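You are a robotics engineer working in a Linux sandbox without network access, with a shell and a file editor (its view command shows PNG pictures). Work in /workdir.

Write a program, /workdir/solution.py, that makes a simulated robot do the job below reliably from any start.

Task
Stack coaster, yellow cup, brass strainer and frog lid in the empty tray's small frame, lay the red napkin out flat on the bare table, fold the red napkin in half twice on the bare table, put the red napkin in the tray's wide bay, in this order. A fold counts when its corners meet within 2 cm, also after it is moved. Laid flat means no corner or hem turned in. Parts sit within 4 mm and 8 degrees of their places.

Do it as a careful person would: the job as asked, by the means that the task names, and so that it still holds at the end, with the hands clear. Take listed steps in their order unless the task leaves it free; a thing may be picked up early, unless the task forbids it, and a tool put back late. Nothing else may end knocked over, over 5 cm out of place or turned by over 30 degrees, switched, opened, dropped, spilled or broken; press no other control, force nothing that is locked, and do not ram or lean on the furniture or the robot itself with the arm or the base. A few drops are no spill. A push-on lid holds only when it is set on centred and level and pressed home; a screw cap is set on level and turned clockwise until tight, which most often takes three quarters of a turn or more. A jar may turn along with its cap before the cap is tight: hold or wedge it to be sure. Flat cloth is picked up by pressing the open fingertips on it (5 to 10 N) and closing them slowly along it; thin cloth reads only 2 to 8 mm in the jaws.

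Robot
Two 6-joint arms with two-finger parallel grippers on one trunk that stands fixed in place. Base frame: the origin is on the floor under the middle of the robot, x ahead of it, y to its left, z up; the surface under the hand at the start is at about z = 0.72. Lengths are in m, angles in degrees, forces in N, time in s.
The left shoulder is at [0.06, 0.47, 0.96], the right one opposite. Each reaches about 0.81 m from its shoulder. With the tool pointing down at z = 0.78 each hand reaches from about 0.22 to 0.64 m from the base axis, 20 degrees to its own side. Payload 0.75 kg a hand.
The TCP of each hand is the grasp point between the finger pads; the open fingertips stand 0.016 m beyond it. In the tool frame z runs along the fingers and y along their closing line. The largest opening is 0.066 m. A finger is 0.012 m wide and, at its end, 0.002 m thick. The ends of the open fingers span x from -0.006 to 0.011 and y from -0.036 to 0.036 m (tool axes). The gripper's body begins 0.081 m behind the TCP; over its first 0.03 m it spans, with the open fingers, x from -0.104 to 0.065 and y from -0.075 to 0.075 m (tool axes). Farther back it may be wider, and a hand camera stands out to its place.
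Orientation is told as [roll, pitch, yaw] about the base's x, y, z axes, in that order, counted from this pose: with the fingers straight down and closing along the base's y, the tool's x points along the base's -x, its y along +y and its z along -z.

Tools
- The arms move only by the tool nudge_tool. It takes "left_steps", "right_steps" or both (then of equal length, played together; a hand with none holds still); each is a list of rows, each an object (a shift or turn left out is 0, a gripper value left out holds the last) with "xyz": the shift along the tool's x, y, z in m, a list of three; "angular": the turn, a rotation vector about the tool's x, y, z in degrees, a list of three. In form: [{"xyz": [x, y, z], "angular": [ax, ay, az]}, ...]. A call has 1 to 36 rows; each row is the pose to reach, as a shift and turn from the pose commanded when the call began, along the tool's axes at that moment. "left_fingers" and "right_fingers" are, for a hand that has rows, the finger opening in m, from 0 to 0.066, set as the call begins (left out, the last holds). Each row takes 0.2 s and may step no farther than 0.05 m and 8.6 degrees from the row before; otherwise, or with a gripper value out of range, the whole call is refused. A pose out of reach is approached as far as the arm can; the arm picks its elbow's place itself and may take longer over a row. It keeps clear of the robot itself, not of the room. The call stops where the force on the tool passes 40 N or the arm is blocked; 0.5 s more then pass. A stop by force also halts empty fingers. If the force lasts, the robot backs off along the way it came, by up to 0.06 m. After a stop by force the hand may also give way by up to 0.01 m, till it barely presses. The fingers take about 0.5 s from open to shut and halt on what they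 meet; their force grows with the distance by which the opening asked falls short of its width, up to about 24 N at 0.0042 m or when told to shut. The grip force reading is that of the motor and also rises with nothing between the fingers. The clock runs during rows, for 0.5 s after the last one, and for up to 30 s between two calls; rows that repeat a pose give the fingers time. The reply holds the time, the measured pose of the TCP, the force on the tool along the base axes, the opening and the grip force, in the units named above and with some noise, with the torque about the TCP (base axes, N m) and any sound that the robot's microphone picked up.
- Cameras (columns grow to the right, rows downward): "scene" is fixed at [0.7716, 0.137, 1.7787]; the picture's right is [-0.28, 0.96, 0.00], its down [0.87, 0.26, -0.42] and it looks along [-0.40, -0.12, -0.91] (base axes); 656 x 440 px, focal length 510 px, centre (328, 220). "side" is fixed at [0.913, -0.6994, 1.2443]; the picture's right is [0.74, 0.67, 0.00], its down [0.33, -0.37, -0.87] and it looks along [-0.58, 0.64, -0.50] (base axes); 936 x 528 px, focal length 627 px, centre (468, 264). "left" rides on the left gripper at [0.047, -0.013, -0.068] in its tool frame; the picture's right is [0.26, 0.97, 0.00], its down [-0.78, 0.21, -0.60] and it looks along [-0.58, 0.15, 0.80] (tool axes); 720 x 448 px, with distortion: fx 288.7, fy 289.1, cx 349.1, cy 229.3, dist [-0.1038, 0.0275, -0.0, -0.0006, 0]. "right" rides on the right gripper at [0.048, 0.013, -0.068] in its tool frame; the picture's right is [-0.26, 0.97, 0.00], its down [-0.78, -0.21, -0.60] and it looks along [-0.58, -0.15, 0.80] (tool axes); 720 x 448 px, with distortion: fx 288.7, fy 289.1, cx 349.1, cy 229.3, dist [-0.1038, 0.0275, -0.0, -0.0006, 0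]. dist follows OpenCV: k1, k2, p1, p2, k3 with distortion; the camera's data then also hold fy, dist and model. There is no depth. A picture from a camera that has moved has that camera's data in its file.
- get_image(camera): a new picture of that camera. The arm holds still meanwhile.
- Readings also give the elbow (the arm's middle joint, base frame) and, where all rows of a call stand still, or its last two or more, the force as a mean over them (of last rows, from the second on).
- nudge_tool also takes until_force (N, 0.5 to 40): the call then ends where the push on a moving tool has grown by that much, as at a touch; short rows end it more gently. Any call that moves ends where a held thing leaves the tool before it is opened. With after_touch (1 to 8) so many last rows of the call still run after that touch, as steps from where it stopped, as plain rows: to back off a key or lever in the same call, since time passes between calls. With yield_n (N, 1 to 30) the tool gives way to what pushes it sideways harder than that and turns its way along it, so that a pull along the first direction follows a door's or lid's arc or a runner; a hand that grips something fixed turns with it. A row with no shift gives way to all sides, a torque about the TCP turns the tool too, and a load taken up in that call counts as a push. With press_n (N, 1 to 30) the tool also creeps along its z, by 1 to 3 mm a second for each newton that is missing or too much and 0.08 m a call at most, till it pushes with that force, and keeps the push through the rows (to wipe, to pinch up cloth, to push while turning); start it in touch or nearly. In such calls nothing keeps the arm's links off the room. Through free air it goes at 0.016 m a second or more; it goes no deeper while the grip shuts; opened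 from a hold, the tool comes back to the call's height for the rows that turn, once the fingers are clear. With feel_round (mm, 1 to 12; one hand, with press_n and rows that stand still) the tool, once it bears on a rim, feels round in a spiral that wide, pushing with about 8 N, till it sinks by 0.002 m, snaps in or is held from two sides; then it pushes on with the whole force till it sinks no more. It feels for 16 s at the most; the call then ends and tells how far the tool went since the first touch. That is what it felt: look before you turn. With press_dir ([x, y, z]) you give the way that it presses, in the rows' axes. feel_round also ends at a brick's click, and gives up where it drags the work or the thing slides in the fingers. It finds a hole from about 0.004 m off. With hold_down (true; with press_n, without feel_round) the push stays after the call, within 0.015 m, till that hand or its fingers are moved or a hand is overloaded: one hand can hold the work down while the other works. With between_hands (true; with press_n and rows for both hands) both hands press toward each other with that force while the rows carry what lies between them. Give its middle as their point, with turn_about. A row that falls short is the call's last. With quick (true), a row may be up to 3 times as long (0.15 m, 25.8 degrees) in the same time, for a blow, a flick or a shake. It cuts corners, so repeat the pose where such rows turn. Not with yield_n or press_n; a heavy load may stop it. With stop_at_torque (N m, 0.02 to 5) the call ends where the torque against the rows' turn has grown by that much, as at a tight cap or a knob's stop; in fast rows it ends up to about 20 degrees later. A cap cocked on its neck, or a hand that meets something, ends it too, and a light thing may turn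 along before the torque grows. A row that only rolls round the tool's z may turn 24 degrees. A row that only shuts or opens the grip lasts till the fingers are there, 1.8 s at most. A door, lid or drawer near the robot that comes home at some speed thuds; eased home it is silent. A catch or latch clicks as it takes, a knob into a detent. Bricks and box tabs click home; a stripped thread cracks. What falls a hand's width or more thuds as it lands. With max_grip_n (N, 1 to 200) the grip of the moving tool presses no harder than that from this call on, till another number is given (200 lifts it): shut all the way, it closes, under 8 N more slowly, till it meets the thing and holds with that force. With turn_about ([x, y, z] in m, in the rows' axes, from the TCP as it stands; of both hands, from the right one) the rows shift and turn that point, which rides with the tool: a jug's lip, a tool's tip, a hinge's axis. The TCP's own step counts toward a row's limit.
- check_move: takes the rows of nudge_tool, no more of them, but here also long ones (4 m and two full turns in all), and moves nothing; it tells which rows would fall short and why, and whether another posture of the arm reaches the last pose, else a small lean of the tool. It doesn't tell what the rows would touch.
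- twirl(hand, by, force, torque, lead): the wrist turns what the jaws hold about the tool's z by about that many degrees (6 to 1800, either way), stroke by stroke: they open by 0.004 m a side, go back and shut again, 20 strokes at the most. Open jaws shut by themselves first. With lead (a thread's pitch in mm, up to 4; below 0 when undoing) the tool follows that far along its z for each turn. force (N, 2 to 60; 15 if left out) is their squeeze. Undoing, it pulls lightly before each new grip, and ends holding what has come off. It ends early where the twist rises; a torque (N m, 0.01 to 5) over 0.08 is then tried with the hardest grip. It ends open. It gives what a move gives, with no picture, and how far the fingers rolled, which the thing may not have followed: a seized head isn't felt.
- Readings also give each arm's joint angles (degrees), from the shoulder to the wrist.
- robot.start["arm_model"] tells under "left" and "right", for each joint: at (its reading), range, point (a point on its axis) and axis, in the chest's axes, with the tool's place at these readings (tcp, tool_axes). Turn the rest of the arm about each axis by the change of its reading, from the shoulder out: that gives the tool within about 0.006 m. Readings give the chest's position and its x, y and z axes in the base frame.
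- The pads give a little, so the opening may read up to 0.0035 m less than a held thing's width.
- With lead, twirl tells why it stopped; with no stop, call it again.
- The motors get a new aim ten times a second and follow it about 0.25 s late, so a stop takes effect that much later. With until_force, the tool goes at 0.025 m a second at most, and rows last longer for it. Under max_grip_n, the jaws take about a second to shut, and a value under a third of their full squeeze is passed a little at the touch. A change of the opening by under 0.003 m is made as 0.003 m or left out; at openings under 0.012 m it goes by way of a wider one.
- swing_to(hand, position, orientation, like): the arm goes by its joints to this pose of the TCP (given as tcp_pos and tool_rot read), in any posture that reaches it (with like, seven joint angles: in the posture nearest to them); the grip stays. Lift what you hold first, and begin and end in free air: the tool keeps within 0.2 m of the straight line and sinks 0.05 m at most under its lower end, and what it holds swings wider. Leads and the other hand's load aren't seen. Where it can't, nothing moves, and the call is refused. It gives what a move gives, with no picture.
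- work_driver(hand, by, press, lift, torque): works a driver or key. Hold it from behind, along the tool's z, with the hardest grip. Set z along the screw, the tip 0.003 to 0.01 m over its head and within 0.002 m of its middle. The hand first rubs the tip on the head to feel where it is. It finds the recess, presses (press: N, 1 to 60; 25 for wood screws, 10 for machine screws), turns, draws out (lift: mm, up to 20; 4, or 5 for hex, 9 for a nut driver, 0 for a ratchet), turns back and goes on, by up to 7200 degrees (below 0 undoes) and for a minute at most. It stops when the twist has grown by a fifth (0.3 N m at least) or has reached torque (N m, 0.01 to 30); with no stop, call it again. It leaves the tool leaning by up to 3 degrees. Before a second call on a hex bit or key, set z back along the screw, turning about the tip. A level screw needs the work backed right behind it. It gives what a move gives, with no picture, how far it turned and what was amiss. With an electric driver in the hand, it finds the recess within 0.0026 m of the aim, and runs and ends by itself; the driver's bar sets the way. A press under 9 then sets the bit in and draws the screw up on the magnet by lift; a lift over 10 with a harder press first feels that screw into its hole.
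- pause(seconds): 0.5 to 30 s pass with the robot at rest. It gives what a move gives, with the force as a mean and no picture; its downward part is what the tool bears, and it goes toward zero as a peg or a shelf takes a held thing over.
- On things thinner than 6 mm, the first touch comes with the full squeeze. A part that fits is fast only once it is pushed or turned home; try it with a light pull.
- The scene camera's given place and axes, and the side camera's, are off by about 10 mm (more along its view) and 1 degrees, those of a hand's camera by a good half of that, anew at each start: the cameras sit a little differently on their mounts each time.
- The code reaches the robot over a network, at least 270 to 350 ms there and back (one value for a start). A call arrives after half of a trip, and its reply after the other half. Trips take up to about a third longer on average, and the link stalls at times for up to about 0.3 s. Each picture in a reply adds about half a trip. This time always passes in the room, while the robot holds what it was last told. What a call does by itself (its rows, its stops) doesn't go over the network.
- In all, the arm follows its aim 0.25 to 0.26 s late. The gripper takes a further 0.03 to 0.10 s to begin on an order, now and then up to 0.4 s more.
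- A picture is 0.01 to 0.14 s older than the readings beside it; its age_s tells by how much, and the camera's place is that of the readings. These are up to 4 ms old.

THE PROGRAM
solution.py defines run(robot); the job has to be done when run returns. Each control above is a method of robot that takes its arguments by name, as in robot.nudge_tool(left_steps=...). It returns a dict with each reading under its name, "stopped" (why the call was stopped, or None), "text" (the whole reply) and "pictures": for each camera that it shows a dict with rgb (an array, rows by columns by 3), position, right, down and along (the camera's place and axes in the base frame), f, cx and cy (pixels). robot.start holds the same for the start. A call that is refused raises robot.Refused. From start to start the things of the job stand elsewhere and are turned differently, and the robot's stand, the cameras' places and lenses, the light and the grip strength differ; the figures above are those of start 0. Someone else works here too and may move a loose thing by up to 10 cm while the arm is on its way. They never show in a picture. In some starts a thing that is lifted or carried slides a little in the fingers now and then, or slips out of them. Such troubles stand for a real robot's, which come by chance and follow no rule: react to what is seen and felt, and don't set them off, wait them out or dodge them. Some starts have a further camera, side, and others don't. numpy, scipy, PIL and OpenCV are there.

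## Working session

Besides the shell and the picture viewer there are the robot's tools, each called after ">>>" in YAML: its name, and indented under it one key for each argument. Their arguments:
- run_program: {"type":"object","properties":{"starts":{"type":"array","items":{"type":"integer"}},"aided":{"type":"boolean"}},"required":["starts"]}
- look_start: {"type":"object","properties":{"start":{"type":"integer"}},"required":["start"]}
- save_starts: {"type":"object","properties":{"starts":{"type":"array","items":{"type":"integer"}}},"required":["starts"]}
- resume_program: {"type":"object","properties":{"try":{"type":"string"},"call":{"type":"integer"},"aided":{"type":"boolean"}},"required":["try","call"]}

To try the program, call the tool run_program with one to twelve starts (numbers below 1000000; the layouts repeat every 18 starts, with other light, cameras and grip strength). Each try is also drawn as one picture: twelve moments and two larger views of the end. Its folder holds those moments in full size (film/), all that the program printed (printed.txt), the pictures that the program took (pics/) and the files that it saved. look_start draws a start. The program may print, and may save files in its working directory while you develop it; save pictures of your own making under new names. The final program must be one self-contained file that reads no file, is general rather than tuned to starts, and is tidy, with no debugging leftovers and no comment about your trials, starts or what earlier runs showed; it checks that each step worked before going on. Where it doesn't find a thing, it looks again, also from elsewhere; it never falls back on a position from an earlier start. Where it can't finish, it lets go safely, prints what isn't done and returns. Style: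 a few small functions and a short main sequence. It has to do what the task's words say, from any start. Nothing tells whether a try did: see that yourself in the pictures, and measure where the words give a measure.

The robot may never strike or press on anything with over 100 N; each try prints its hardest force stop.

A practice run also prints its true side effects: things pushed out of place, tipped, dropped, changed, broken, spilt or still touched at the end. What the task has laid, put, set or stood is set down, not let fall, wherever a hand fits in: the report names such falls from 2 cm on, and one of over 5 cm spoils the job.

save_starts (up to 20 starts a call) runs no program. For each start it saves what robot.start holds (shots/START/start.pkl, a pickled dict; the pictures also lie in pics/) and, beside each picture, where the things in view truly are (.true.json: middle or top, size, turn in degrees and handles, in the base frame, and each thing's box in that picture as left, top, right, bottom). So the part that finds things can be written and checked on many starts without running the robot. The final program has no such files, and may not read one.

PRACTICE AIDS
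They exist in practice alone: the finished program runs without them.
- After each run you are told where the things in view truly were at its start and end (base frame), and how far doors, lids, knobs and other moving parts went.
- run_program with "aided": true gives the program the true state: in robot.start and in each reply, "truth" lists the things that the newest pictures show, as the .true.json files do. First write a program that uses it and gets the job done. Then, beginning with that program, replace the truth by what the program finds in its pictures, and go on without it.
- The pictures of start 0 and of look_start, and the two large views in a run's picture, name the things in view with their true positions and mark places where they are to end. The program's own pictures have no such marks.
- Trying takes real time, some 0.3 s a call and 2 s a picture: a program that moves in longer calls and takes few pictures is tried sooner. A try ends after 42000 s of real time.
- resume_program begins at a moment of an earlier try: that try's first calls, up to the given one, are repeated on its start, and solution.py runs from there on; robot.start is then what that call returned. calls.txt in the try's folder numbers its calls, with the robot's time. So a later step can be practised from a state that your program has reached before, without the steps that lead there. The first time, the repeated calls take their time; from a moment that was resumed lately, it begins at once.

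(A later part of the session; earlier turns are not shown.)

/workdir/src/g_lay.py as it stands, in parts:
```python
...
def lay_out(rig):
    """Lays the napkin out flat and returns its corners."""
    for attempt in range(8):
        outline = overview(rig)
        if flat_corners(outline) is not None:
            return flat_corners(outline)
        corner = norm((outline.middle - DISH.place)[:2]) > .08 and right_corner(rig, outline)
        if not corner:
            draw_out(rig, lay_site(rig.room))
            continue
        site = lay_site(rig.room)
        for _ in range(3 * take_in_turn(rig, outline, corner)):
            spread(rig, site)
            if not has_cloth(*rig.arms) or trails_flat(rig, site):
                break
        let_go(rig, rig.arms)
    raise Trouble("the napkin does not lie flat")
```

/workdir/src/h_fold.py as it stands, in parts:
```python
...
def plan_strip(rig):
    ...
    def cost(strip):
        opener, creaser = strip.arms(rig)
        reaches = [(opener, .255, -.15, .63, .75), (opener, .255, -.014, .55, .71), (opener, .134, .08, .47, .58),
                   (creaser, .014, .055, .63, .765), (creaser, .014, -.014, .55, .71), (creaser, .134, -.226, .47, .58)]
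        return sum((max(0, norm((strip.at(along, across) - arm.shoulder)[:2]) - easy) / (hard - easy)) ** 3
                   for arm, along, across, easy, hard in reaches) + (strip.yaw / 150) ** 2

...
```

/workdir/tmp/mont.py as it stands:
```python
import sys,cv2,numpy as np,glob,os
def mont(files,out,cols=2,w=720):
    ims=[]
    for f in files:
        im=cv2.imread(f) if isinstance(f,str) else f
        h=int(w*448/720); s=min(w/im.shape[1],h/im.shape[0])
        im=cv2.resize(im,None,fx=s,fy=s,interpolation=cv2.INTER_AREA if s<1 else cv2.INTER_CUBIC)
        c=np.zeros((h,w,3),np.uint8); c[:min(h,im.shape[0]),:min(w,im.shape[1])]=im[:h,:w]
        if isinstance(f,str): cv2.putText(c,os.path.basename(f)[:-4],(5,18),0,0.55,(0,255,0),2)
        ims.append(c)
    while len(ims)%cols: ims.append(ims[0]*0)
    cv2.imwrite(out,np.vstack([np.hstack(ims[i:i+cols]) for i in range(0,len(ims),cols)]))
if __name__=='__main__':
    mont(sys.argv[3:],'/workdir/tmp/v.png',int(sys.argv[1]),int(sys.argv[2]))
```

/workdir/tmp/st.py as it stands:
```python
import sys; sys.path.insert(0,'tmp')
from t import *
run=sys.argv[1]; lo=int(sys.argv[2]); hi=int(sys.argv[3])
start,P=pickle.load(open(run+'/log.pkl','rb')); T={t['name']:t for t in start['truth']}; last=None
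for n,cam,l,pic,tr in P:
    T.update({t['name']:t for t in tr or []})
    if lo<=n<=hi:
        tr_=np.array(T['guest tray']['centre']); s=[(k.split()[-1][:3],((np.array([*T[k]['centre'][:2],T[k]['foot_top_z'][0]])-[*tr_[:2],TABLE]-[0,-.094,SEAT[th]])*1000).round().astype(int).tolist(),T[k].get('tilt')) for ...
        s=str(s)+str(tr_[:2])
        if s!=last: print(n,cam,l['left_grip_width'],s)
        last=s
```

```bash
cd /workdir && python3 - <<'E'
s=open('src/h_fold.py').read()
s=s.replace("+ (strip.yaw / 150) ** 2","+ (strip.yaw / 150) ** 2 - strip.side / 15")
open('src/h_fold.py','w').write(s)
s=open('src/g_lay.py').read()
s=s.replace("for attempt in range(8):\n        outline","for attempt in range(5):\n        outline")
open('src/g_lay.py','w').write(s)
E
python3 tmp/dry2.py 0 2 4 5 6 17 2>&1 | cut -c1-260; ./build.sh dev/st.py dev/log1.py dev/x11.py; cp -r src bak/src_131
```

```text
0 spread 42/24/51 | [0.28,0.09,5,1][698, 599, 446, 658, 597, 508] | f1 24/24/112 | see 10/60/111 | iron 43/39/81 | mid 19/50/61 | mid 1/55/49 | f2 84/14/131 | gather 59/28/116 | stow 45/18/109
2 spread 38/30/47 | [0.38,0.12,0,1][761, 679, 527, 722, 661, 577] | f1 61/11/162 | see 16/40/109 | iron 38/47/73 S43 | mid 12/26/52 | mid 3/48/60 | f2 87/18/142 | gather 66/26/117 | stow 41/26/101
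4 spread 43/24/52 | [0.28,0.10,5,1][694, 594, 442, 665, 603, 513] | f1 24/23/113 | see 9/61/111 | iron 46/40/84 | mid 19/49/61 | mid 1/54/49 | f2 85/15/131 | gather 60/28/116 | stow 45/18/109
5 spread 45/23/55 | [0.28,0.10,5,1][695, 596, 443, 663, 601, 512] | f1 23/22/112 | see 9/61/111 | iron 46/39/83 | mid 19/49/61 | mid 1/55/49 | f2 85/15/132 | gather 61/29/116 | stow 62/19/109
6 spread 40/24/49 | [0.27,0.10,5,1][690, 589, 437, 657, 595, 503] | f1 23/24/113 | see 10/61/112 | iron 38/38/77 | mid 18/52/60 | mid 1/54/48 | f2 84/14/130 | gather 58/28/116 | stow 49/18/109
17 spread 39/24/48 | [0.27,0.10,5,1][688, 588, 435, 660, 597, 505] | f1 23/25/114 | see 10/62/112 | iron 39/38/78 | mid 18/52/60 | mid 0/54/48 | f2 84/14/130 | gather 59/28/116 | stow 60/19/109
1824 solution.py
```

>>> run_program:
  starts: [36,37,38,39,40,41,42,45,47,48,52,53]
  aided: true

```text
start 36: the program ran to its end; ended at 571 s after 309 calls; force stops 1, the hardest at 40 N; side effects: none; picture: runs/131_start36/film.png
truly, at the start (base frame, m): wooden coaster middle [0.597, 0.286, 0.728], turned 164.0 degrees; yellow guest cup middle [0.587, 0.156, 0.745], turned 103.0 degrees; brass strainer middle [0.428, 0.124, 0.736], turned 94.0 degrees; frog lid middle [0.366, 0.035, 0.737], turned -45.0 degrees; red napkin middle [0.399, -0.296, 0.738], its own corners [[0.318, -0.228, 0.749], [0.323, -0.365, 0.748], [0.481, -0.365, 0.725], [0.466, -0.215, 0.73]], 31% lying open; bare table top [0.493, 0.04, 0.72], turned -90.0 degrees; tray's wide bay top [0.385, 0.364, 0.726], turned -90.0 degrees; bamboo dish middle [0.401, -0.297, 0.731], turned -86.0 degrees; purple-banded tea cup middle [0.665, 0.535, 0.876], turned 171.0 degrees; wood-grain tea cup middle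 [0.711, 0.613, 0.87], turned 170.0 degrees; loop-handled frog bowl middle [0.711, 0.683, 0.835], turned -167.0 degrees
truly, at the end (base frame, m): wooden coaster middle [0.386, 0.225, 0.734], turned -90.0 degrees; yellow guest cup middle [0.386, 0.225, 0.765], turned 65.0 degrees; brass strainer middle [0.386, 0.226, 0.784], turned 99.0 degrees; frog lid middle [0.386, 0.226, 0.811], turned 6.0 degrees; red napkin middle [0.341, 0.377, 0.734], its own corners [[0.465, 0.278, 0.737], [0.446, 0.288, 0.732], [0.336, 0.491, 0.721], [0.326, 0.467, 0.721]], 37% lying open; bare table top [0.493, 0.04, 0.72], turned -90.0 degrees; tray's wide bay top [0.385, 0.364, 0.726], turned -90.0 degrees; guest tray middle [0.385, 0.32, 0.728], turned -90.0 degrees; bamboo dish middle [0.402, -0.297, 0.731], turned -86.0 degrees
truly, parts that move: tea scale tare button slides from 0 (shut) to 2 (open) mm: -0 at the start, -0 to -0 on the way, -0 at the end

start 37: the program ran to its end; ended at 693 s after 390 calls; force stops 0; side effects: none; picture: runs/131_start37/film.png
truly, at the start (base frame, m): wooden coaster middle [0.575, 0.3, 0.728], turned -81.0 degrees; yellow guest cup middle [0.564, 0.192, 0.745], turned -87.0 degrees; brass strainer middle [0.48, 0.098, 0.736], turned -136.0 degrees; frog lid middle [0.374, 0.106, 0.737], turned -177.0 degrees; red napkin middle [0.407, -0.265, 0.738], its own corners [[0.317, -0.209, 0.749], [0.343, -0.345, 0.748], [0.499, -0.321, 0.725], [0.462, -0.175, 0.73]], 31% lying open; bare table top [0.493, 0.04, 0.72], turned -90.0 degrees; tray's wide bay top [0.385, 0.364, 0.726], turned -90.0 degrees; guest tray middle [0.385, 0.32, 0.728], turned -90.0 degrees; bamboo dish middle [0.41, -0.265, 0.731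], turned -77.0 degrees; spare wooden slat middle [0.692, 0.385, 0.886], turned -90.0 degrees; white tea cup middle [0.702, 0.458, 0.872], turned 145.0 degrees
truly, at the end (base frame, m): wooden coaster middle [0.385, 0.226, 0.734], turned 90.0 degrees; yellow guest cup middle [0.385, 0.225, 0.765], turned -95.0 degrees; brass strainer middle [0.384, 0.224, 0.784], turned -111.0 degrees; frog lid middle [0.384, 0.223, 0.811], turned -114.0 degrees; red napkin middle [0.394, 0.354, 0.739], its own corners [[0.469, 0.279, 0.727], [0.455, 0.284, 0.73], [0.453, 0.291, 0.736], [0.36, 0.295, 0.727]], 21% lying open; bare table top [0.493, 0.04, 0.72], turned -90.0 degrees; tray's wide bay top [0.385, 0.364, 0.726], turned -90.0 degrees; guest tray middle [0.385, 0.32, 0.728], turned -90.0 degrees; bamboo dish middle [0.41, -0.265, 0.731], turned -77.0 degrees

start 38: the program ran to its end; ended at 512 s after 263 calls; force stops 0; side effects: guest napkin is still touched; picture: runs/131_start38/film.png
truly, at the start (base frame, m): wooden coaster middle [0.743, 0.305, 0.728], turned 52.0 degrees; yellow guest cup middle [0.667, 0.168, 0.745], turned 3.0 degrees; brass strainer middle [0.491, 0.064, 0.736], turned -88.0 degrees; frog lid middle [0.484, 0.175, 0.737], turned -159.0 degrees; red napkin middle [0.527, -0.272, 0.738], its own corners [[0.443, -0.208, 0.749], [0.455, -0.345, 0.748], [0.613, -0.337, 0.725], [0.591, -0.188, 0.73]], 31% lying open; bare table top [0.593, 0.09, 0.72], turned -90.0 degrees; tray's wide bay top [0.485, 0.414, 0.726], turned -90.0 degrees; guest tray middle [0.485, 0.37, 0.728], turned -90.0 degrees; bamboo dish middle [0.53, -0.273, 0.731], turned -83.0 degrees
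truly, at the end (base frame, m): wooden coaster middle [0.486, 0.276, 0.734], turned 90.0 degrees; yellow guest cup middle [0.486, 0.276, 0.765], turned -14.0 degrees; brass strainer middle [0.486, 0.276, 0.784], turned -69.0 degrees; frog lid middle [0.487, 0.276, 0.811], turned 153.0 degrees; red napkin middle [0.552, 0.067, 0.725], its own corners [[0.62, 0.18, 0.721], [0.641, 0.148, 0.721], [0.458, 0.134, 0.721], [0.427, 0.12, 0.721]], 47% lying open; bare table top [0.593, 0.09, 0.72], turned -90.0 degrees; tray's wide bay top [0.485, 0.414, 0.726], turned -90.0 degrees; guest tray middle [0.485, 0.37, 0.728], turned -90.0 degrees; moss-glazed tasting cup middle [0.899, 0.019, 0.754], turned 150.0 degrees; white-rimmed tasting cup middle [0.895, 0.203, 0.754], turned -160.0 degrees; wooden tea tray middle [0.915, 0.065, 0.73], turned -91.0 degrees; bamboo dish middle [0.53, -0.273, 0.731], turned -83.0 degrees; pitted tasting cup middle [0.927, 0.107, 0.756], turned 175.0 degrees; black tasting cup middle [0.924, -0.08, 0.756], turned 125.0 degrees; spare wooden slat middle [0.792, 0.435, 0.886], turned -90.0 degrees
truly, parts that move: tea scale tare button slides from 0 (shut) to 2 (open) mm: -0 at the start, -0 to -0 on the way, -0 at the end

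start 39: the program ran to its end; ended at 509 s after 283 calls; force stops 0; side effects: guest napkin is still touched; picture: runs/131_start39/film.png
truly, at the start (base frame, m): wooden coaster middle [0.629, 0.334, 0.728], turned -34.0 degrees; yellow guest cup middle [0.627, 0.224, 0.745], turned -83.0 degrees; brass strainer middle [0.566, 0.04, 0.736], turned 46.0 degrees; frog lid middle [0.452, 0.105, 0.737], turned -124.0 degrees; red napkin middle [0.468, -0.21, 0.738], its own corners [[0.384, -0.147, 0.749], [0.396, -0.284, 0.748], [0.555, -0.275, 0.725], [0.531, -0.126, 0.73]], 31% lying open; bare table top [0.543, 0.09, 0.72], turned -90.0 degrees; tray's wide bay top [0.435, 0.414, 0.726], turned -90.0 degrees; guest tray middle [0.435, 0.37, 0.728], turned -90.0 degrees; bamboo dish middle [0.471, -0.211, 0.731], turned -82.0 degrees; spare wooden slat middle [0.742, 0.435, 0.886], turned -90.0 degrees; white tea cup middle [0.752, 0.508, 0.872], turned 145.0 degrees
truly, at the end (base frame, m): wooden coaster middle [0.435, 0.274, 0.734], turned 90.0 degrees; yellow guest cup middle [0.435, 0.274, 0.765], turned -119.0 degrees; brass strainer middle [0.436, 0.275, 0.784], turned 97.0 degrees; frog lid middle [0.436, 0.276, 0.811], turned -91.0 degrees; red napkin middle [0.469, 0.151, 0.877], its own corners [[0.601, 0.171, 1.004], [0.346, 0.159, 0.999], [0.341, 0.197, 0.747], [0.586, 0.102, 0.755]], 14% lying open; bare table top [0.543, 0.09, 0.72], turned -90.0 degrees; tray's wide bay top [0.435, 0.414, 0.726], turned -90.0 degrees; spare wooden slat middle [0.742, 0.435, 0.886], turned -90.0 degrees; guest tray middle [0.435, 0.37, 0.728], turned -90.0 degrees; white-rimmed tasting cup middle [0.845, 0.203, 0.754], turned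 -160.0 degrees; pitted tasting cup middle [0.877, 0.107, 0.756], turned 175.0 degrees; moss-glazed tasting cup middle [0.849, 0.019, 0.754], turned 150.0 degrees; wooden tea tray middle [0.865, 0.065, 0.73], turned -91.0 degrees; white tea cup middle [0.752, 0.508, 0.872], turned 145.0 degrees; two-frog rock figurine middle [0.831, 0.472, 0.823], turned -90.0 degrees

start 40: the program ran to its end; ended at 633 s after 331 calls; force stops 0; side effects: none; picture: runs/131_start40/film.png
truly, at the start (base frame, m): wooden coaster middle [0.579, 0.25, 0.728], turned 118.0 degrees; yellow guest cup middle [0.596, 0.135, 0.745], turned -98.0 degrees; brass strainer middle [0.511, 0.093, 0.736], turned 33.0 degrees; frog lid middle [0.367, -0.012, 0.737], turned 26.0 degrees; red napkin middle [0.424, -0.329, 0.738], its own corners [[0.364, -0.242, 0.749], [0.333, -0.376, 0.748], [0.486, -0.417, 0.725], [0.511, -0.268, 0.73]], 31% lying open; bare table top [0.493, 0.04, 0.72], turned -90.0 degrees; tray's wide bay top [0.385, 0.364, 0.726], turned -90.0 degrees; bamboo dish middle [0.427, -0.33, 0.731], turned -101.0 degrees; purple-banded tea cup middle [0.665, 0.535, 0.876], turned 171.0 degrees; wood-grain tea cup middle [0.711, 0.613, 0.87], turned 170.0 degrees; loop-handled frog bowl middle [0.711, 0.683, 0.835], turned -167.0 degrees
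truly, at the end (base frame, m): wooden coaster middle [0.386, 0.225, 0.734], turned 90.0 degrees; yellow guest cup middle [0.386, 0.224, 0.765], turned -132.0 degrees; brass strainer middle [0.386, 0.224, 0.784], turned 37.0 degrees; frog lid middle [0.387, 0.224, 0.811], turned 67.0 degrees; red napkin middle [0.401, -0.016, 0.726], its own corners [[0.541, 0.125, 0.726], [0.278, 0.114, 0.732], [0.291, -0.152, 0.735], [0.509, -0.147, 0.723]], 82% lying open; bare table top [0.493, 0.04, 0.72], turned -90.0 degrees; tray's wide bay top [0.385, 0.362, 0.726], turned -90.0 degrees; guest tray middle [0.385, 0.318, 0.728], turned -90.0 degrees; bamboo dish middle [0.427, -0.33, 0.731], turned -101.0 degrees
truly, parts that move: tea scale tare button slides from 0 (shut) to 2 (open) mm: -0 at the start, -0 to -0 on the way, -0 at the end

start 41: the program ran to its end; ended at 635 s after 326 calls; force stops 0; side effects: none; picture: runs/131_start41/film.png
truly, at the start (base frame, m): wooden coaster middle [0.535, 0.364, 0.728], turned 7.0 degrees; yellow guest cup middle [0.655, 0.22, 0.745], turned 102.0 degrees; brass strainer middle [0.438, 0.171, 0.736], turned 28.0 degrees; frog lid middle [0.332, 0.219, 0.737], turned -62.0 degrees; red napkin middle [0.416, -0.261, 0.738], its own corners [[0.35, -0.178, 0.749], [0.328, -0.314, 0.748], [0.483, -0.345, 0.725], [0.498, -0.195, 0.73]], 31% lying open; bare table top [0.493, 0.14, 0.72], turned -90.0 degrees; tray's wide bay top [0.385, 0.464, 0.726], turned -90.0 degrees; guest tray middle [0.385, 0.42, 0.728], turned -90.0 degrees; spare wooden slat middle [0.691, 0.485, 0.886], turned -90.0 degrees; bamboo dish middle [0.419, -0.262, 0.731], turned -97.0 degrees; white tea cup middle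 [0.702, 0.558, 0.872], turned 145.0 degrees; frog tomato figurine middle [0.775, 0.596, 0.873], turned -143.0 degrees; white-rimmed tasting cup middle [0.795, 0.253, 0.754], turned -160.0 degrees
truly, at the end (base frame, m): wooden coaster middle [0.385, 0.324, 0.734], turned 90.0 degrees; yellow guest cup middle [0.385, 0.324, 0.765], turned 56.0 degrees; brass strainer middle [0.386, 0.322, 0.784], turned 38.0 degrees; frog lid middle [0.386, 0.323, 0.811], turned -28.0 degrees; red napkin middle [0.367, 0.497, 0.738], its own corners [[0.297, 0.52, 0.727], [0.233, 0.509, 0.701], [0.456, 0.375, 0.738], [0.456, 0.394, 0.727]], 37% lying open; bare table top [0.493, 0.14, 0.72], turned -90.0 degrees; tray's wide bay top [0.386, 0.462, 0.726], turned -90.0 degrees; bamboo dish middle [0.436, -0.26, 0.731], turned -97.0 degrees; guest tray middle [0.386, 0.418, 0.728], turned -90.0 degrees
truly, parts that move: tea scale tare button slides from 0 (shut) to 2 (open) mm: -0 at the start, -0 to -0 on the way, -0 at the end

start 42: the program ran to its end; ended at 627 s after 312 calls; force stops 2, the hardest at 42 N; side effects: none; picture: runs/131_start42/film.png
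truly, at the start (base frame, m): wooden coaster middle [0.521, 0.301, 0.728], turned -104.0 degrees; yellow guest cup middle [0.517, 0.064, 0.745], turned 151.0 degrees; brass strainer middle [0.365, 0.107, 0.736], turned -150.0 degrees; frog lid middle [0.296, 0.016, 0.737], turned 139.0 degrees; red napkin middle [0.418, -0.284, 0.738], its own corners [[0.331, -0.224, 0.749], [0.35, -0.361, 0.748], [0.507, -0.345, 0.725], [0.477, -0.197, 0.73]], 31% lying open; bare table top [0.443, 0.04, 0.72], turned -90.0 degrees; tray's wide bay top [0.335, 0.364, 0.726], turned -90.0 degrees; bamboo dish middle [0.421, -0.285, 0.731], turned -80.0 degrees; guest tray middle [0.335, 0.32, 0.728], turned -90.0 degrees; spare wooden slat middle [0.642, 0.385, 0.886], turned -90.0 degrees
truly, at the end (base frame, m): wooden coaster middle [0.336, 0.222, 0.734], turned -90.0 degrees; yellow guest cup middle [0.335, 0.221, 0.765], turned 120.0 degrees; brass strainer middle [0.337, 0.222, 0.784], turned -147.0 degrees; frog lid middle [0.337, 0.221, 0.811], turned -160.0 degrees; red napkin middle [0.3, 0.367, 0.737], its own corners [[0.422, 0.272, 0.729], [0.412, 0.279, 0.74], [0.284, 0.506, 0.721], [0.276, 0.456, 0.721]], 38% lying open; bare table top [0.443, 0.04, 0.72], turned -90.0 degrees; tray's wide bay top [0.335, 0.359, 0.726], turned -90.0 degrees; guest tray middle [0.335, 0.315, 0.728], turned -90.0 degrees; bamboo dish middle [0.421, -0.285, 0.731], turned -80.0 degrees
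truly, parts that move: tea scale tare button slides from 0 (shut) to 2 (open) mm: -0 at the start, -0 to -0 on the way, -0 at the end

start 45: the program ran to its end; ended at 384 s after 218 calls; force stops 0; side effects: none; picture: runs/131_start45/film.png
truly, at the start (base frame, m): wooden coaster middle [0.688, 0.188, 0.728], turned -2.0 degrees; yellow guest cup middle [0.61, -0.067, 0.745], turned -25.0 degrees; brass strainer middle [0.486, -0.085, 0.736], turned -78.0 degrees; frog lid middle [0.357, -0.051, 0.737], turned 148.0 degrees; red napkin middle [0.455, -0.385, 0.738], its own corners [[0.391, -0.301, 0.749], [0.366, -0.436, 0.748], [0.521, -0.471, 0.725], [0.539, -0.322, 0.73]], 32% lying open; bare table top [0.493, -0.06, 0.72], turned -90.0 degrees; tray's wide bay top [0.385, 0.264, 0.726], turned -90.0 degrees; guest tray middle [0.385, 0.22, 0.728], turned -90.0 degrees; bamboo dish middle [0.458, -0.387, 0.731], turned -98.0 degrees; spare wooden slat middle [0.691, 0.285, 0.886], turned -90.0 degrees
truly, at the end (base frame, m): wooden coaster middle [0.384, 0.127, 0.734], turned 90.0 degrees; yellow guest cup middle [0.383, 0.127, 0.765], turned 27.0 degrees; brass strainer middle [0.382, 0.128, 0.784], turned -37.0 degrees; frog lid middle [0.357, -0.051, 0.737], turned 148.0 degrees; red napkin middle [0.455, -0.385, 0.738], its own corners [[0.391, -0.301, 0.749], [0.366, -0.436, 0.748], [0.521, -0.471, 0.725], [0.539, -0.322, 0.73]], 32% lying open; bare table top [0.493, -0.06, 0.72], turned -90.0 degrees; tray's wide bay top [0.385, 0.265, 0.726], turned -90.0 degrees; guest tray middle [0.385, 0.221, 0.728], turned -90.0 degrees; bamboo dish middle [0.458, -0.387, 0.731], turned -98.0 degrees
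truly, parts that move: tea scale tare button slides from 0 (shut) to 2 (open) mm: -0 at the start, -0 to -0 on the way, -0 at the end

start 47: the program ran to its end; ended at 374 s after 179 calls; force stops 0; side effects: none; picture: runs/131_start47/film.png
truly, at the start (base frame, m): wooden coaster middle [0.56, 0.356, 0.728], turned -164.0 degrees; yellow guest cup middle [0.623, 0.191, 0.745], turned 65.0 degrees; brass strainer middle [0.452, 0.204, 0.736], turned 111.0 degrees; frog lid middle [0.376, 0.208, 0.737], turned -87.0 degrees; red napkin middle [0.473, -0.171, 0.738], its own corners [[0.427, -0.076, 0.749], [0.376, -0.204, 0.748], [0.52, -0.268, 0.725], [0.568, -0.125, 0.73]], 31% lying open; bare table top [0.493, 0.14, 0.72], turned -90.0 degrees; tray's wide bay top [0.385, 0.464, 0.726], turned -90.0 degrees; bamboo dish middle [0.475, -0.173, 0.731], turned -110.0 degrees; spare wooden slat middle [0.691, 0.485, 0.886], turned -90.0 degrees; guest tray middle [0.385, 0.42, 0.728], turned -90.0 degrees; white tea cup middle [0.702, 0.558, 0.872], turned 145.0 degrees; purple-banded tea cup middle [0.665, 0.635, 0.876], turned 171.0 degrees
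truly, at the end (base frame, m): wooden coaster middle [0.387, 0.323, 0.734], turned -90.0 degrees; yellow guest cup middle [0.386, 0.322, 0.765], turned 103.0 degrees; brass strainer middle [0.385, 0.322, 0.784], turned 120.0 degrees; frog lid middle [0.385, 0.323, 0.811], turned -56.0 degrees; red napkin middle [0.433, 0.049, 0.733], its own corners [[0.377, 0.142, 0.722], [0.378, -0.031, 0.721], [0.475, -0.075, 0.721], [0.494, 0.033, 0.729]], 30% lying open; bare table top [0.493, 0.14, 0.72], turned -90.0 degrees; tray's wide bay top [0.386, 0.46, 0.726], turned -90.0 degrees; bamboo dish middle [0.475, -0.173, 0.731], turned -110.0 degrees; moss-glazed tasting cup middle [0.799, 0.069, 0.754], turned 150.0 degrees; black tasting cup middle [0.824, -0.03, 0.756], turned 125.0 degrees; wooden tea tray middle [0.815, 0.115, 0.73], turned -91.0 degrees; tea serving jug middle [0.813, -0.169, 0.764], turned -130.0 degrees; pitted tasting cup middle [0.827, 0.158, 0.756], turned 175.0 degrees; white-rimmed tasting cup middle [0.795, 0.253, 0.754], turned -160.0 degrees; guest tray middle [0.385, 0.416, 0.728], turned -90.0 degrees
truly, parts that move: tea scale tare button slides from 0 (shut) to 2 (open) mm: -0 at the start, -0 to -0 on the way, -0 at the end

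start 48: the program ran to its end; ended at 691 s after 345 calls; force stops 0; side effects: none; picture: runs/131_start48/film.png
truly, at the start (base frame, m): wooden coaster middle [0.642, 0.348, 0.728], turned 148.0 degrees; yellow guest cup middle [0.649, 0.216, 0.745], turned 34.0 degrees; brass strainer middle [0.412, 0.226, 0.736], turned 47.0 degrees; frog lid middle [0.557, 0.168, 0.737], turned 86.0 degrees; red napkin middle [0.606, -0.19, 0.738], its own corners [[0.508, -0.15, 0.749], [0.556, -0.28, 0.748], [0.706, -0.231, 0.725], [0.646, -0.093, 0.73]], 32% lying open; bare table top [0.593, 0.14, 0.72], turned -90.0 degrees; tray's wide bay top [0.485, 0.464, 0.726], turned -90.0 degrees; guest tray middle [0.485, 0.42, 0.728], turned -90.0 degrees; bamboo dish middle [0.609, -0.19, 0.731], turned -68.0 degrees
truly, at the end (base frame, m): wooden coaster middle [0.485, 0.326, 0.734], turned -91.0 degrees; yellow guest cup middle [0.485, 0.327, 0.765], turned -4.0 degrees; brass strainer middle [0.486, 0.328, 0.784], turned 62.0 degrees; frog lid middle [0.486, 0.328, 0.811], turned 94.0 degrees; red napkin middle [0.426, 0.122, 0.727], its own corners [[0.462, 0.203, 0.732], [0.382, -0.04, 0.724], [0.583, 0.074, 0.721], [0.407, 0.213, 0.723]], 56% lying open; bare table top [0.593, 0.14, 0.72], turned -90.0 degrees; tray's wide bay top [0.485, 0.464, 0.726], turned -90.0 degrees; guest tray middle [0.485, 0.42, 0.728], turned -90.0 degrees; bamboo dish middle [0.609, -0.19, 0.731], turned -68.0 degrees
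truly, parts that move: tea scale tare button slides from 0 (shut) to 2 (open) mm: -0 at the start, -0 to -0 on the way, -0 at the end

start 52: the program ran to its end; ended at 630 s after 337 calls; force stops 1, the hardest at 42 N; side effects: none; picture: runs/131_start52/film.png
truly, at the start (base frame, m): wooden coaster middle [0.504, 0.226, 0.728], turned 80.0 degrees; yellow guest cup middle [0.518, -0.031, 0.745], turned -127.0 degrees; brass strainer middle [0.461, 0.059, 0.736], turned -8.0 degrees; frog lid middle [0.292, 0.017, 0.737], turned 68.0 degrees; red napkin middle [0.444, -0.344, 0.738], its own corners [[0.369, -0.27, 0.749], [0.364, -0.408, 0.748], [0.522, -0.419, 0.725], [0.518, -0.268, 0.73]], 31% lying open; bare table top [0.443, -0.01, 0.72], turned -90.0 degrees; tray's wide bay top [0.335, 0.314, 0.726], turned -90.0 degrees; guest tray middle [0.335, 0.27, 0.728], turned -90.0 degrees; bamboo dish middle [0.447, -0.345, 0.731], turned -90.0 degrees; spare wooden slat middle [0.641, 0.335, 0.886], turned -90.0 degrees
truly, at the end (base frame, m): wooden coaster middle [0.336, 0.175, 0.734], turned 90.0 degrees; yellow guest cup middle [0.335, 0.176, 0.765], turned -156.0 degrees; brass strainer middle [0.334, 0.178, 0.784], turned -10.0 degrees; frog lid middle [0.334, 0.177, 0.811], turned 124.0 degrees; red napkin middle [0.346, 0.306, 0.737], its own corners [[0.404, 0.239, 0.731], [0.392, 0.265, 0.762], [0.41, 0.248, 0.731], [0.408, 0.237, 0.736]], 23% lying open; bare table top [0.443, -0.01, 0.72], turned -90.0 degrees; tray's wide bay top [0.335, 0.314, 0.726], turned -90.0 degrees; guest tray middle [0.335, 0.27, 0.728], turned -90.0 degrees; bamboo dish middle [0.447, -0.345, 0.731], turned -90.0 degrees
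truly, parts that move: tea scale tare button slides from 0 (shut) to 2 (open) mm: -0 at the start, -0 to -0 on the way, -0 at the end

start 53: the program ran to its end; ended at 586 s after 307 calls; force stops 0; side effects: none; picture: runs/131_start53/film.png
truly, at the start (base frame, m): wooden coaster middle [0.534, 0.303, 0.728], turned 107.0 degrees; yellow guest cup middle [0.534, 0.176, 0.745], turned 163.0 degrees; brass strainer middle [0.458, 0.067, 0.736], turned 55.0 degrees; frog lid middle [0.287, 0.162, 0.737], turned -83.0 degrees; red napkin middle [0.323, -0.311, 0.738], its own corners [[0.264, -0.223, 0.749], [0.231, -0.357, 0.748], [0.383, -0.4, 0.725], [0.41, -0.252, 0.73]], 31% lying open; bare table top [0.443, 0.09, 0.72], turned -90.0 degrees; tray's wide bay top [0.335, 0.414, 0.726], turned -90.0 degrees; bamboo dish middle [0.325, -0.312, 0.731], turned -102.0 degrees; guest tray middle [0.335, 0.37, 0.728], turned -90.0 degrees; spare wooden slat middle [0.642, 0.435, 0.886], turned -90.0 degrees
truly, at the end (base frame, m): wooden coaster middle [0.336, 0.274, 0.734], turned 90.0 degrees; yellow guest cup middle [0.337, 0.274, 0.765], turned 157.0 degrees; brass strainer middle [0.338, 0.276, 0.784], turned 66.0 degrees; frog lid middle [0.338, 0.277, 0.811], turned -40.0 degrees; red napkin middle [0.339, 0.416, 0.74], its own corners [[0.408, 0.336, 0.754], [0.41, 0.403, 0.734], [0.402, 0.352, 0.736], [0.354, 0.345, 0.727]], 21% lying open; bare table top [0.443, 0.09, 0.72], turned -90.0 degrees; tray's wide bay top [0.335, 0.414, 0.726], turned -90.0 degrees; bamboo dish middle [0.326, -0.312, 0.731], turned -102.0 degrees; guest tray middle [0.335, 0.37, 0.728], turned -90.0 degrees
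truly, parts that move: tea scale tare button slides from 0 (shut) to 2 (open) mm: -0 at the start, -0 to -0 on the way, -0 at the end
```

```bash
cd /workdir; for s in 36 37 38 39 40 41; do echo "== $s"; grep RES runs/131_start$s/dev.txt | grep -v "  close\|state\|lower\|overview\|final" | cut -c5-190; done
```

```text
== 36
P {'fin': 1}
heap [[73, 77, 3], [-1, -48, 1], [141, -158, 1], [130, 45, 1]] (0.41, 0.755)
 sweep True [('r', 0.0019, 'hd-257 t10>103', [2, 2, -2], [[17, -1, -10]])]
 sweep True [('l', 0.0065, 'hd-1 t20>-1', [1, -3, 2], [[17, 6, -8]])]
spread (array([261., 266., 262., 273.]), array([382., 369.])) (0.87, 0.745)
trails True [270, 248, 244]
laid [268, 251, 252, 268] [359, 374] true [270. 257. 260. 272.] [384. 365.] (0.89, 0.737) [[-2, -7], [4, 0], [-4, -1], [-5, -5]]
strip [0.2724 0.1006] 5 1
 sweep True [('l', 0.0015, 'hd-41 t10>-41', [-8, -12, 0], [[7, 3, 0]]), ('r', 0.0017, 'hd49 t10>49', [2, 3, -2], [[18, 4, -19]])]
half 0.1184 [0.0011, 0.0017]
F1 (bottom, top-bottom) near [0, 5, 1] [0, 1, 16] far [270, 3, 1] [-16, -8, 1] 12
STRAIN 10.5 ['hd-269 t54>91']
side -1 [126, -140] [-18, 253] 
side 1 [139, -3] [-7, 270] [[-5, 0, 13], [-1, 5, 1], [273, -4, 1], [258, -13, 2]]
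middle True 0.0076 0.004 [0, -38, 4] [4, 22, 4] [[-118, 36, -1], [-114, 37, -5], [101, 48, -5], [91, 36, -4]]
F2 74 [[-14, 0, 1], [25, -37, 2], [-8, 30, 1], [-3, 8, 1]] [-20, 7, 1]
 corner [-27, 35] [[-25, -15, 1], [-24, -69, 2], [0, 2, 1], [-12, -17, 1]]
 sweep True [('l', 0.0023, 'hd45 t0>0', [4, -3, 0], [[-18, 0, -9], [-2, -2, -9], [17, 5, -1]])]
PACKET True 212 [[-180, 75, -23], [-144, 59, 1], [17, 2, 13], [-2, -4, 6]] (0.32, 0.75)
 corner [9, 14] [[-196, 71, -23], [-160, 55, 1], [0, -2, 13], [-19, -8, 6]]
 sweep True [('l', 0.0019, 'hd45 t0>0', [1, -2, 0], [[-22, 1, -14], [-4, -2, -9]])]
PACKET True 249 [[-218, 54, -6], [-208, 30, -6], [24, -4, 10], [3, -10, 5]] (0.37, 0.755)
STOW True 249 [[-59, 103, 1], [-49, 127, 1], [61, -76, 12], [80, -86, 17]]
== 37
P {'fin': 1}
heap [[108, 114, 2], [6, -38, 1], [134, -163, 1], [217, 0, 19]] (0.44, 0.755)
 sweep True [('r', 0.0018, 'hd87 t10>87', [5, 1, -1], [[12, 4, -10]])]
 sweep True [('l', 0.0018, 'hd-1 t10>-1', [1, -6, -2], [[21, -1, -6]])]
spread (array([269., 265., 262., 276.]), array([387., 371.])) (0.89, 0.741)
trails True [273, 253, 247]
laid [269, 251, 250, 271] [364, 372] true [272. 265. 261. 275.] [388. 371.] (0.94, 0.734) [[0, -7], [10, 8], [-1, 2], [-3, -2]]
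strip [0.2746 0.0934] 5 1
 sweep True [('l', 0.0018, 'hd-40 t10>-40', [0, -3, -2], [[14, 0, -6]]), ('r', 0.0021, 'hd50 t10>50', [4, 7, -2], [[24, 6, -14]])]
half 0.115 [0.0018, 0.0021]
F1 (bottom, top-bottom) near [-1, 5, 1] [13, 15, 7] far [272, 6, 1] [-5, -17, 1] 10
side -1 [132, -136] [-13, 262] 
side 1 [140, 1] [-7, 270] [[6, 14, 6], [-7, -2, 1], [270, 3, 1], [264, -14, 2]]
middle True 0.0031 0.0039 [2, -36, 4] [6, 21, 3] [[-106, 37, -3], [-123, 14, -5], [116, 38, -5], [102, 30, -4]]
F2 58 [[-14, 5, 1], [15, -39, 2], [5, 19, 1], [-6, 14, 2]] [7, -13, 2]
 corner [12, 7] [[-23, 2, 1], [-34, -48, 2], [0, 0, 1], [-11, 3, 2]]
 sweep True [('l', 0.0026, 'hd45 t0>0', [2, -2, -1], [[-15, 0, -2], [-7, -1, -8], [5, -1, -9], [12, -46, -3]])]
PACKET True 101 [[-4, -3, 11], [-60, -69, 1], [15, 0, 5], [6, -9, 8]] (0.24, 0.751)
 corner [10, 10] [[-18, -3, 11], [-74, -69, 1], [0, 0, 5], [-8, -9, 8]]
 sweep True [('l', 0.0029, 'hd45 t0>0', [0, -3, -1], [[-24, -3, -6], [-14, -2, -11], [-6, 0, -13]])]
PACKET True 110 [[6, -4, 9], [-62, -66, 0], [26, -1, 0], [13, -7, 3]] (0.21, 0.763)
STOW True 110 [[84, -85, 7], [-25, -69, 7], [70, -80, 10], [68, -73, 16]]
== 38
P {'fin': 1}
heap [[58, 92, 4], [-15, -59, 1], [135, -157, 1], [217, 8, 9]] (0.45, 0.753)
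 sweep True [('r', 0.0019, 'hd-254 t10>106', [5, 0, -2], [[16, -1, -9]])]
 sweep True [('l', 0.0046, 'hd-5 t30>-5', [2, -4, 0], [[19, 1, -18]])]
spread (array([260., 263., 257., 274.]), array([379., 367.])) (0.89, 0.746)
trails True [271, 246, 244]
laid [272, 259, 265, 268] [374, 378] true [274. 262. 267. 273.] [383. 378.] (0.94, 0.731) [[-3, -3], [-1, 0], [-3, 2], [-4, -3]]
strip [0.3772 0.1163] 0 1
 sweep True [('l', 0.0016, 'hd-41 t15>-41', [2, -1, -1], [[17, 1, -3]]), ('r', 0.0016, 'hd49 t10>49', [10, -10, -4], [[11, 1, -5]])]
half 0.1224 [0.0016, 0.0014]
STRAIN 6.5 ['hd-142 t55>-48', 'hd-41 t9>-12']
F1 (bottom, top-bottom) near [-2, 2, 1] [18, 6, 0] far [267, 43, 1] [13, -42, 0] 9
STRAIN 40.4 ['hd86 t63>86']
STRAIN 125.4 ['hd84 t67>84']
side -1 [150, -120] [4, 281] 
side 1 [141, 17] [-1, 267] [[15, 9, 1], [-2, 2, 1], [267, 42, 1], [279, 0, 1]]
STRAIN 67.9 ['hd-71 t13>-71', 'hd-258 t46>102']
middle False 0.0027 0.0 [11, -40, 3] [3, 24, 226] [[-89, 54, -4], [-122, 45, -4], [78, 75, -4], [94, 40, -4]]
F2 none
Trouble f2
== 39
P {'fin': 0}
heap [[90, 78, 4], [20, -106, 1], [184, -182, 1], [207, -21, 16]] (0.42, 0.755)
 sweep True [('r', 0.002, 'hd23 t10>23', [4, 2, -1], [[20, 2, -3]])]
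 sweep False [('r', 0.0, 'hd59 t20>59', [3, 6, 0], [[33, 7, -10]])]
 sweep True [('r', 0.0016, 'hd67 t20>-113', [2, -4, -1], [[10, 2, 0]])]
 sweep True [('l', 0.0024, 'hd-32 t10>-32', [2, -5, -1], [[2, 0, -21]])]
spread (array([251., 255., 272., 256.]), array([367., 364.])) (0.9, 0.749)
trails True [271, 250, 247]
laid [264, 257, 259, 268] [375, 366] true [261. 263. 272. 261.] [375. 373.] (0.94, 0.739) [[-7, -4], [4, 0], [0, 3], [-3, -1]]
strip [0.3253 0.1094] 0 1
 sweep True [('l', 0.002, 'hd-43 t10>-43', [3, -8, -1], [[29, 9, -20]]), ('r', 0.002, 'hd47 t10>47', [2, 3, -1], [[19, 3, -5]])]
STRAIN 8.0 ['hd-135 t38>-9', 'hd-56 t18>106']
hang_and_land Trouble no clear way for the arms
fold_once Trouble no clear way for the arms
Trouble no clear way for the arms
== 40
P {'fin': 0}
heap [[80, 41, 2], [4, -87, 1], [144, -206, 1], [221, -19, 5]] (0.44, 0.752)
 sweep True [('r', 0.0019, 'hd-259 t10>101', [5, -2, -2], [[8, 2, -12]])]
 sweep True [('l', 0.0017, 'hd-26 t30>-26', [4, -3, -1], [[20, -3, -8]])]
spread (array([262., 235., 258., 270.]), array([377., 346.])) (0.88, 0.742)
trails False [266, 234, 249]
spread (array([263., 241., 258., 270.]), array([378., 350.])) (0.87, 0.741)
trails False [267, 235, 247]
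spread (array([264., 242., 259., 271.]), array([380., 352.])) (0.88, 0.74)
trails False [266, 235, 249]
 sweep True [('r', 0.0019, 'hd56 t10>56', [2, 3, -2], [[7, 4, -26]])]
 sweep True [('l', 0.0019, 'hd-34 t5>-34', [9, -2, -1], [[13, 2, -9]])]
spread (array([240., 248., 214., 265.]), array([358., 325.])) (0.74, 0.752)
trails False False
spread (array([236., 250., 194., 259.]), array([356., 308.])) (0.7, 0.754)
trails False False
spread (array([248., 251., 203., 259.]), array([363., 315.])) (0.74, 0.751)
trails False False
 sweep True [('r', 0.0019, 'hd52 t10>52', [2, -2, -2], [[11, 4, -25]])]
 sweep True [('l', 0.0019, 'hd-35 t10>-35', [2, -3, -2], [[15, 0, -16]])]
spread (array([252., 253., 207., 274.]), array([365., 332.])) (0.73, 0.753)
trails False False
spread (array([253., 254., 209., 275.]), array([366., 335.])) (0.74, 0.752)
trails False False
spread (array([253., 256., 212., 274.]), array([366., 337.])) (0.75, 0.755)
trails False False
 sweep True [('r', 0.0017, 'hd59 t10>59', [0, 2, -2], [[14, 5, -22]])]
 sweep True [('l', 0.0017, 'hd-35 t10>-35', [0, -4, -2], [[7, 1, -15]])]
spread (array([247., 255., 214., 276.]), array([369., 332.])) (0.75, 0.755)
trails False False
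spread (array([246., 259., 216., 273.]), array([366., 339.])) (0.76, 0.751)
trails False False
spread (array([247., 259., 227., 274.]), array([371., 342.])) (0.78, 0.749)
trails False [266, 236, 208]
lay_out Trouble the napkin does not lie flat
Trouble the napkin does not lie flat
== 41
P {'fin': 1}
heap [[97, 84, 2], [42, -99, 2], [131, -167, 1], [225, -11, 5]] (0.39, 0.763)
 sweep True [('r', 0.0022, 'hd-256 t10>104', [5, 3, -2], [[15, 3, -6]])]
 sweep True [('r', 0.0012, 'hd24 t10>24', [2, -5, -3], [[11, 3, -3]])]
 sweep True [('l', 0.0026, 'hd-72 t10>-72', [2, -4, 1], [[4, -2, -18]])]
spread (array([256., 276., 272., 253.]), array([373., 374.])) (0.92, 0.749)
trails True [269, 251, 271]
laid [257, 261, 275, 269] [380, 370] true [264. 279. 272. 257.] [382. 376.] (0.93, 0.738) [[1, -5], [8, -1], [4, 1], [1, -2]]
strip [0.2764 0.1035] 5 1
 sweep True [('l', 0.0022, 'hd-45 t10>-45', [4, -2, 0], [[16, -1, -21]]), ('r', 0.0018, 'hd45 t10>45', [1, 3, -2], [[20, 3, -4]])]
half 0.1163 [0.002, 0.0018]
F1 (bottom, top-bottom) near [-4, 8, 4] [19, 4, -3] far [261, -3, 0] [14, -11, 28] -10
side -1 [143, -129] [-3, 272] 
side 1 [145, 11] [-5, 279] [[-7, 3, 5], [7, 5, 1], [261, 10, 1], [275, -11, 18]]
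middle True 0.0036 0.0036 [3, -34, 6] [1, 24, 3] [[-124, 30, -5], [-108, 28, -6], [92, 36, -7], [103, 22, 8]]
F2 32 [[14, 2, 1], [-18, 2, 1], [-7, 0, 3], [9, -5, 18]] [-13, -3, 6]
 corner [4, -1] [[-1, 2, 1], [-24, 25, 1], [-17, 15, 3], [-10, 0, 18]]
 sweep True [('l', 0.0022, 'hd45 t0>0', [2, -1, 2], [[-1, -1, -33], [13, 1, 2], [-11, -1, -14], [6, 2, -6]])]
PACKET True 213 [[12, 13, 5], [-162, -70, 3], [-3, 17, 5], [-201, 0, 1]] (0.34, 0.771)
 corner [2, 15] [[0, 4, 5], [-174, -80, 3], [-15, 7, 5], [-213, -10, 1]]
 sweep True [('l', 0.0018, 'hd45 t0>0', [3, -2, 2], [[-16, 0, -4], [4, 2, 0]])]
PACKET True 262 [[18, -13, 11], [-235, -73, -26], [5, 1, 0], [-197, -20, 0]] (0.37, 0.776)
STOW True 262 [[-152, 47, -19], [-88, 58, 7], [71, -68, 7], [71, -87, 18]]
```

```bash
cd /workdir && for s in 42 45 47 48 52 53; do echo "== $s"; grep RES runs/131_start$s/dev.txt | grep -v "  close\|state\|lower\|overview\|final\|trails" | cut -c5-170; done
```

```text
== 42
P {'fin': 0}
heap [[84, 70, 2], [-21, -22, 1], [175, -156, 1], [148, 66, 1]] (0.44, 0.762)
 sweep True [('r', 0.002, 'hd-243 t10>117', [2, 2, -2], [[15, -1, -14]])]
 sweep True [('l', 0.0019, 'hd-9 t10>-9', [-2, -4, 1], [[17, 1, -1]])]
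spread (array([268., 263., 253., 276.]), array([387., 361.])) (0.88, 0.743)
laid [270, 263, 248, 272] [364, 380] true [276. 270. 254. 276.] [390. 371.] (0.91, 0.742) [[3, -5], [6, 2], [0, 2], [-3, -1]]
strip [0.2692 0.1034] 5 1
 sweep True [('l', 0.0022, 'hd-44 t0>0', [-2, -7, 0], [[16, 2, -1]]), ('r', 0.0019, 'hd46 t10>46', [-7, 5, -1], [[16, 3, -14]])]
half 0.1176 [0.0022, 0.0018]
F1 (bottom, top-bottom) near [-2, 5, 1] [11, 11, 10] far [274, 3, 1] [-8, -11, 1] -3
side -1 [131, -140] [-14, 260] 
side 1 [144, -3] [-2, 275] [[3, 6, 7], [-2, 4, 1], [275, -3, 1], [267, -14, 2]]
middle True 0.0036 0.0044 [3, -35, 5] [3, 24, 3] [[-109, 41, -4], [-116, 39, -6], [105, 40, -6], [96, 30, -5]]
F2 53 [[-17, -1, 1], [22, -29, 5], [2, 21, 1], [-6, 10, 2]] [-24, 13, 2]
 corner [-21, 31] [[-28, 1, 1], [-20, -46, 5], [1, 3, 1], [-13, 1, 2]]
 sweep True [('l', 0.0022, 'hd45 t0>0', [6, -7, 1], [[-19, 0, -4], [-10, -3, -13], [8, -2, 1], [-2, -14, 2]])]
PACKET True 202 [[-165, 99, 4], [-133, 76, 3], [19, 14, 10], [6, 11, 18]] (0.32, 0.749)
 corner [0, 22] [[-181, 84, 4], [-149, 60, 3], [3, -1, 10], [-10, -4, 18]]
 sweep True [('l', 0.0023, 'hd45 t0>0', [1, -1, 0], [[-25, 3, -10], [-13, -4, -16]])]
PACKET True 271 [[-233, 68, -6], [-204, 27, -6], [30, 0, 2], [18, -2, 13]] (0.38, 0.758)
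STOW True 271 [[-59, 97, 1], [-51, 147, 1], [87, -87, 9], [77, -80, 20]]
== 45
P {'fin': 0}
Trouble cannot find the strainer
== 47
P {'fin': 0}
heap [[90, 36, 2], [91, -137, 1], [188, -181, 1], [207, -73, 9]] (0.3, 0.766)
lay_out Trouble the napkin does not lie flat
Trouble the napkin does not lie flat
== 48
P {'fin': 0}
heap [[92, -130, 1], [26, -221, 1], [214, -212, 1], [219, -45, 1]] (0.42, 0.761)
 sweep True [('r', 0.002, 'hd52 t10>52', [1, 3, -2], [[17, -4, -3]])]
 sweep True [('l', 0.0031, 'hd-49 t15>-49', [5, -5, 0], [])]
spread (array([252., 274., 216.,  52.]), array([168., 247.])) (0.56, 0.765)
spread (array([255., 266., 227.,  58.]), array([173., 253.])) (0.57, 0.763)
spread (array([258., 270., 229.,  54.]), array([180., 254.])) (0.58, 0.761)
 sweep True [('r', 0.0017, 'hd65 t10>65', [8, -1, -2], [[19, -4, -4]])]
 sweep True [('l', 0.0027, 'hd-33 t10>-33', [5, -1, -2], [[-27, 18, 4]])]
spread (array([264., 255., 217.,  36.]), array([186., 262.])) (0.53, 0.771)
spread (array([266., 255., 217.,  47.]), array([185., 247.])) (0.53, 0.771)
spread (array([267., 253., 216.,  53.]), array([183., 242.])) (0.52, 0.771)
 sweep True [('r', 0.002, 'hd80 t10>80', [6, 2, -2], [[19, -12, -4]])]
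 sweep True [('l', 0.0088, 'hd-40 t10>-40', [2, -1, -3], [[-41, 11, 6]])]
spread (array([251., 234., 220.,  55.]), array([182., 233.])) (0.51, 0.766)
spread (array([250., 234., 224.,  59.]), array([180., 236.])) (0.52, 0.765)
spread (array([247., 233., 224.,  57.]), array([176., 242.])) (0.52, 0.765)
heap [[86, 104, 12], [6, -139, 4], [207, -25, 1], [31, 114, 3]] (0.56, 0.758)
lay_out Trouble the napkin does not lie flat
Trouble the napkin does not lie flat
== 52
P {'fin': 1}
heap [[88, 107, 3], [17, -27, 1], [161, -137, 1], [208, -10, 2]] (0.43, 0.753)
 sweep True [('r', 0.002, 'hd-259 t10>101', [5, 3, -1], [[15, -3, -17]])]
 sweep True [('r', 0.0016, 'hd25 t10>25', [5, -1, -1], [[12, -1, -13]])]
 sweep True [('l', 0.0017, 'hd-65 t10>-65', [3, -1, -1], [[7, 1, -15]])]
spread (array([261., 263., 276., 264.]), array([379., 373.])) (0.92, 0.743)
laid [266, 254, 264, 270] [378, 367] true [262. 269. 274. 272.] [385. 376.] (0.95, 0.731) [[4, -4], [-1, 4], [-6, -4], [-2, -8]]
strip [ 0.2749 -0.1038] -5 -1
 sweep True [('l', 0.002, 'hd-47 t10>-47', [-1, -3, -1], [[15, -1, -14]]), ('r', 0.0072, 'hd43 t5>43', [8, 5, -1], [[1, -4, -12]])]
half 0.1204 [0.0017, 0.007]
F1 (bottom, top-bottom) near [3, 2, 1] [16, 6, 12] far [276, 31, 1] [5, -36, 7] 1
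side -1 [165, -124] [19, 294] 
side 1 [143, 27] [-1, 271] [[16, 2, 13], [2, 0, 1], [275, 34, 1], [284, -1, 5]]
middle True 0.0021 0.0023 [4, -32, 3] [1, 22, 3] [[-106, 7, 8], [-111, 12, -4], [98, 37, -4], [123, -5, -1]]
STRAIN 3.8 ['hd-99 t26>-23', 'hd-256 t36>90']
F2 50 [[-11, 19, 1], [-4, 10, 7], [8, -2, 3], [6, -28, 8]] [-10, -9, 5]
 corner [-5, -6] [[-8, -14, 1], [-10, -3, 7], [-10, 14, 3], [-29, 31, 8]]
 sweep True [('l', 0.0018, 'hd-45 t15>-45', [7, 1, -1], [[-3, 2, -13], [11, 9, -13], [-5, 2, -5], [-3, 1, -14]])]
PACKET True 38 [[3, -10, 2], [2, -2, 11], [0, 4, 9], [-26, 12, 16]] (0.27, 0.745)
 corner [-2, -5] [[0, -5, 2], [0, 3, 11], [-2, 9, 9], [-29, 17, 16]]
 sweep True [('l', 0.0027, 'hd-45 t15>-45', [5, -2, -1], [[-12, 1, -9], [7, 2, -21], [-11, 3, 0], [-17, 2, -11]])]
PACKET True 42 [[8, -4, 4], [12, -2, 9], [6, 7, 4], [-19, 6, 35]] (0.23, 0.762)
STOW True 42 [[69, -75, 11], [75, -66, 11], [73, -77, 16], [57, -49, 42]]
== 53
P {'fin': 0}
heap [[111, 68, 4], [4, -64, 1], [114, -184, 1], [173, 35, 1]] (0.39, 0.764)
 sweep True [('r', 0.0019, 'hd88 t10>88', [2, 4, -3], [[15, -4, -16]])]
 sweep True [('l', 0.0019, 'hd-5 t25>-5', [1, -1, 0], [[23, 5, -8]])]
spread (array([262., 269., 265., 276.]), array([384., 374.])) (0.89, 0.741)
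laid [268, 245, 263, 273] [365, 377] true [271. 255. 268. 275.] [385. 370.] (0.89, 0.736) [[-1, -7], [3, 4], [-3, 0], [-4, -2]]
strip [0.2682 0.094 ] 5 1
 sweep True [('l', 0.0019, 'hd-42 t10>-42', [1, -1, 0], [[9, 0, 0]]), ('r', 0.0019, 'hd48 t10>48', [2, 6, -1], [[19, -3, -18]])]
half 0.1133 [0.0015, 0.0015]
F1 (bottom, top-bottom) near [0, 6, 1] [-5, 16, 13] far [230, -8, 2] [43, 4, -1] 6
side -1 [120, -133] [-10, 235] 
side 1 [138, 4] [-14, 273] [[-12, 15, 14], [-4, 5, 1], [275, -11, 1], [234, -17, 2]]
middle True 0.0028 0.0043 [3, -36, 5] [7, 20, 2] [[-111, 43, 10], [-93, 38, -6], [114, 19, -6], [55, 17, -5]]
F2 48 [[6, -2, 6], [10, -7, 7], [13, 16, 1], [-30, -6, 6]] [-19, 0, 5]
 corner [-8, 14] [[-15, -9, 6], [-16, -15, 7], [2, -1, 1], [-43, 14, 6]]
 sweep True [('l', 0.0025, 'hd45 t0>0', [6, -4, 2], [[-23, 3, -22], [27, 4, -2], [-1, -2, -11], [9, -1, -18]])]
PACKET True 66 [[-1, 5, 11], [-17, -1, 16], [16, 2, 29], [-35, 41, 8]] (0.2, 0.759)
 corner [11, 20] [[-23, -2, 11], [-39, -7, 16], [-6, -4, 29], [-57, 34, 8]]
 sweep True [('l', 0.0019, 'hd45 t0>0', [1, -2, 1], [[-16, 1, -29], [33, 36, -7], [0, -2, -12], [17, -1, -16]])]
PACKET True 80 [[-2, 4, 9], [-31, -35, 0], [13, -3, 27], [-33, 45, 7]] (0.21, 0.765)
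STOW True 80 [[19, -69, 7], [75, -11, 14], [67, -62, 16], [73, -78, 34]]
```

```bash
cd /workdir && python3 tmp/mont.py 3 500 $(for s in 36 37 41 42 52 53; do echo runs/131_start$s/top1.png; done)
```

```text
(no output)
```

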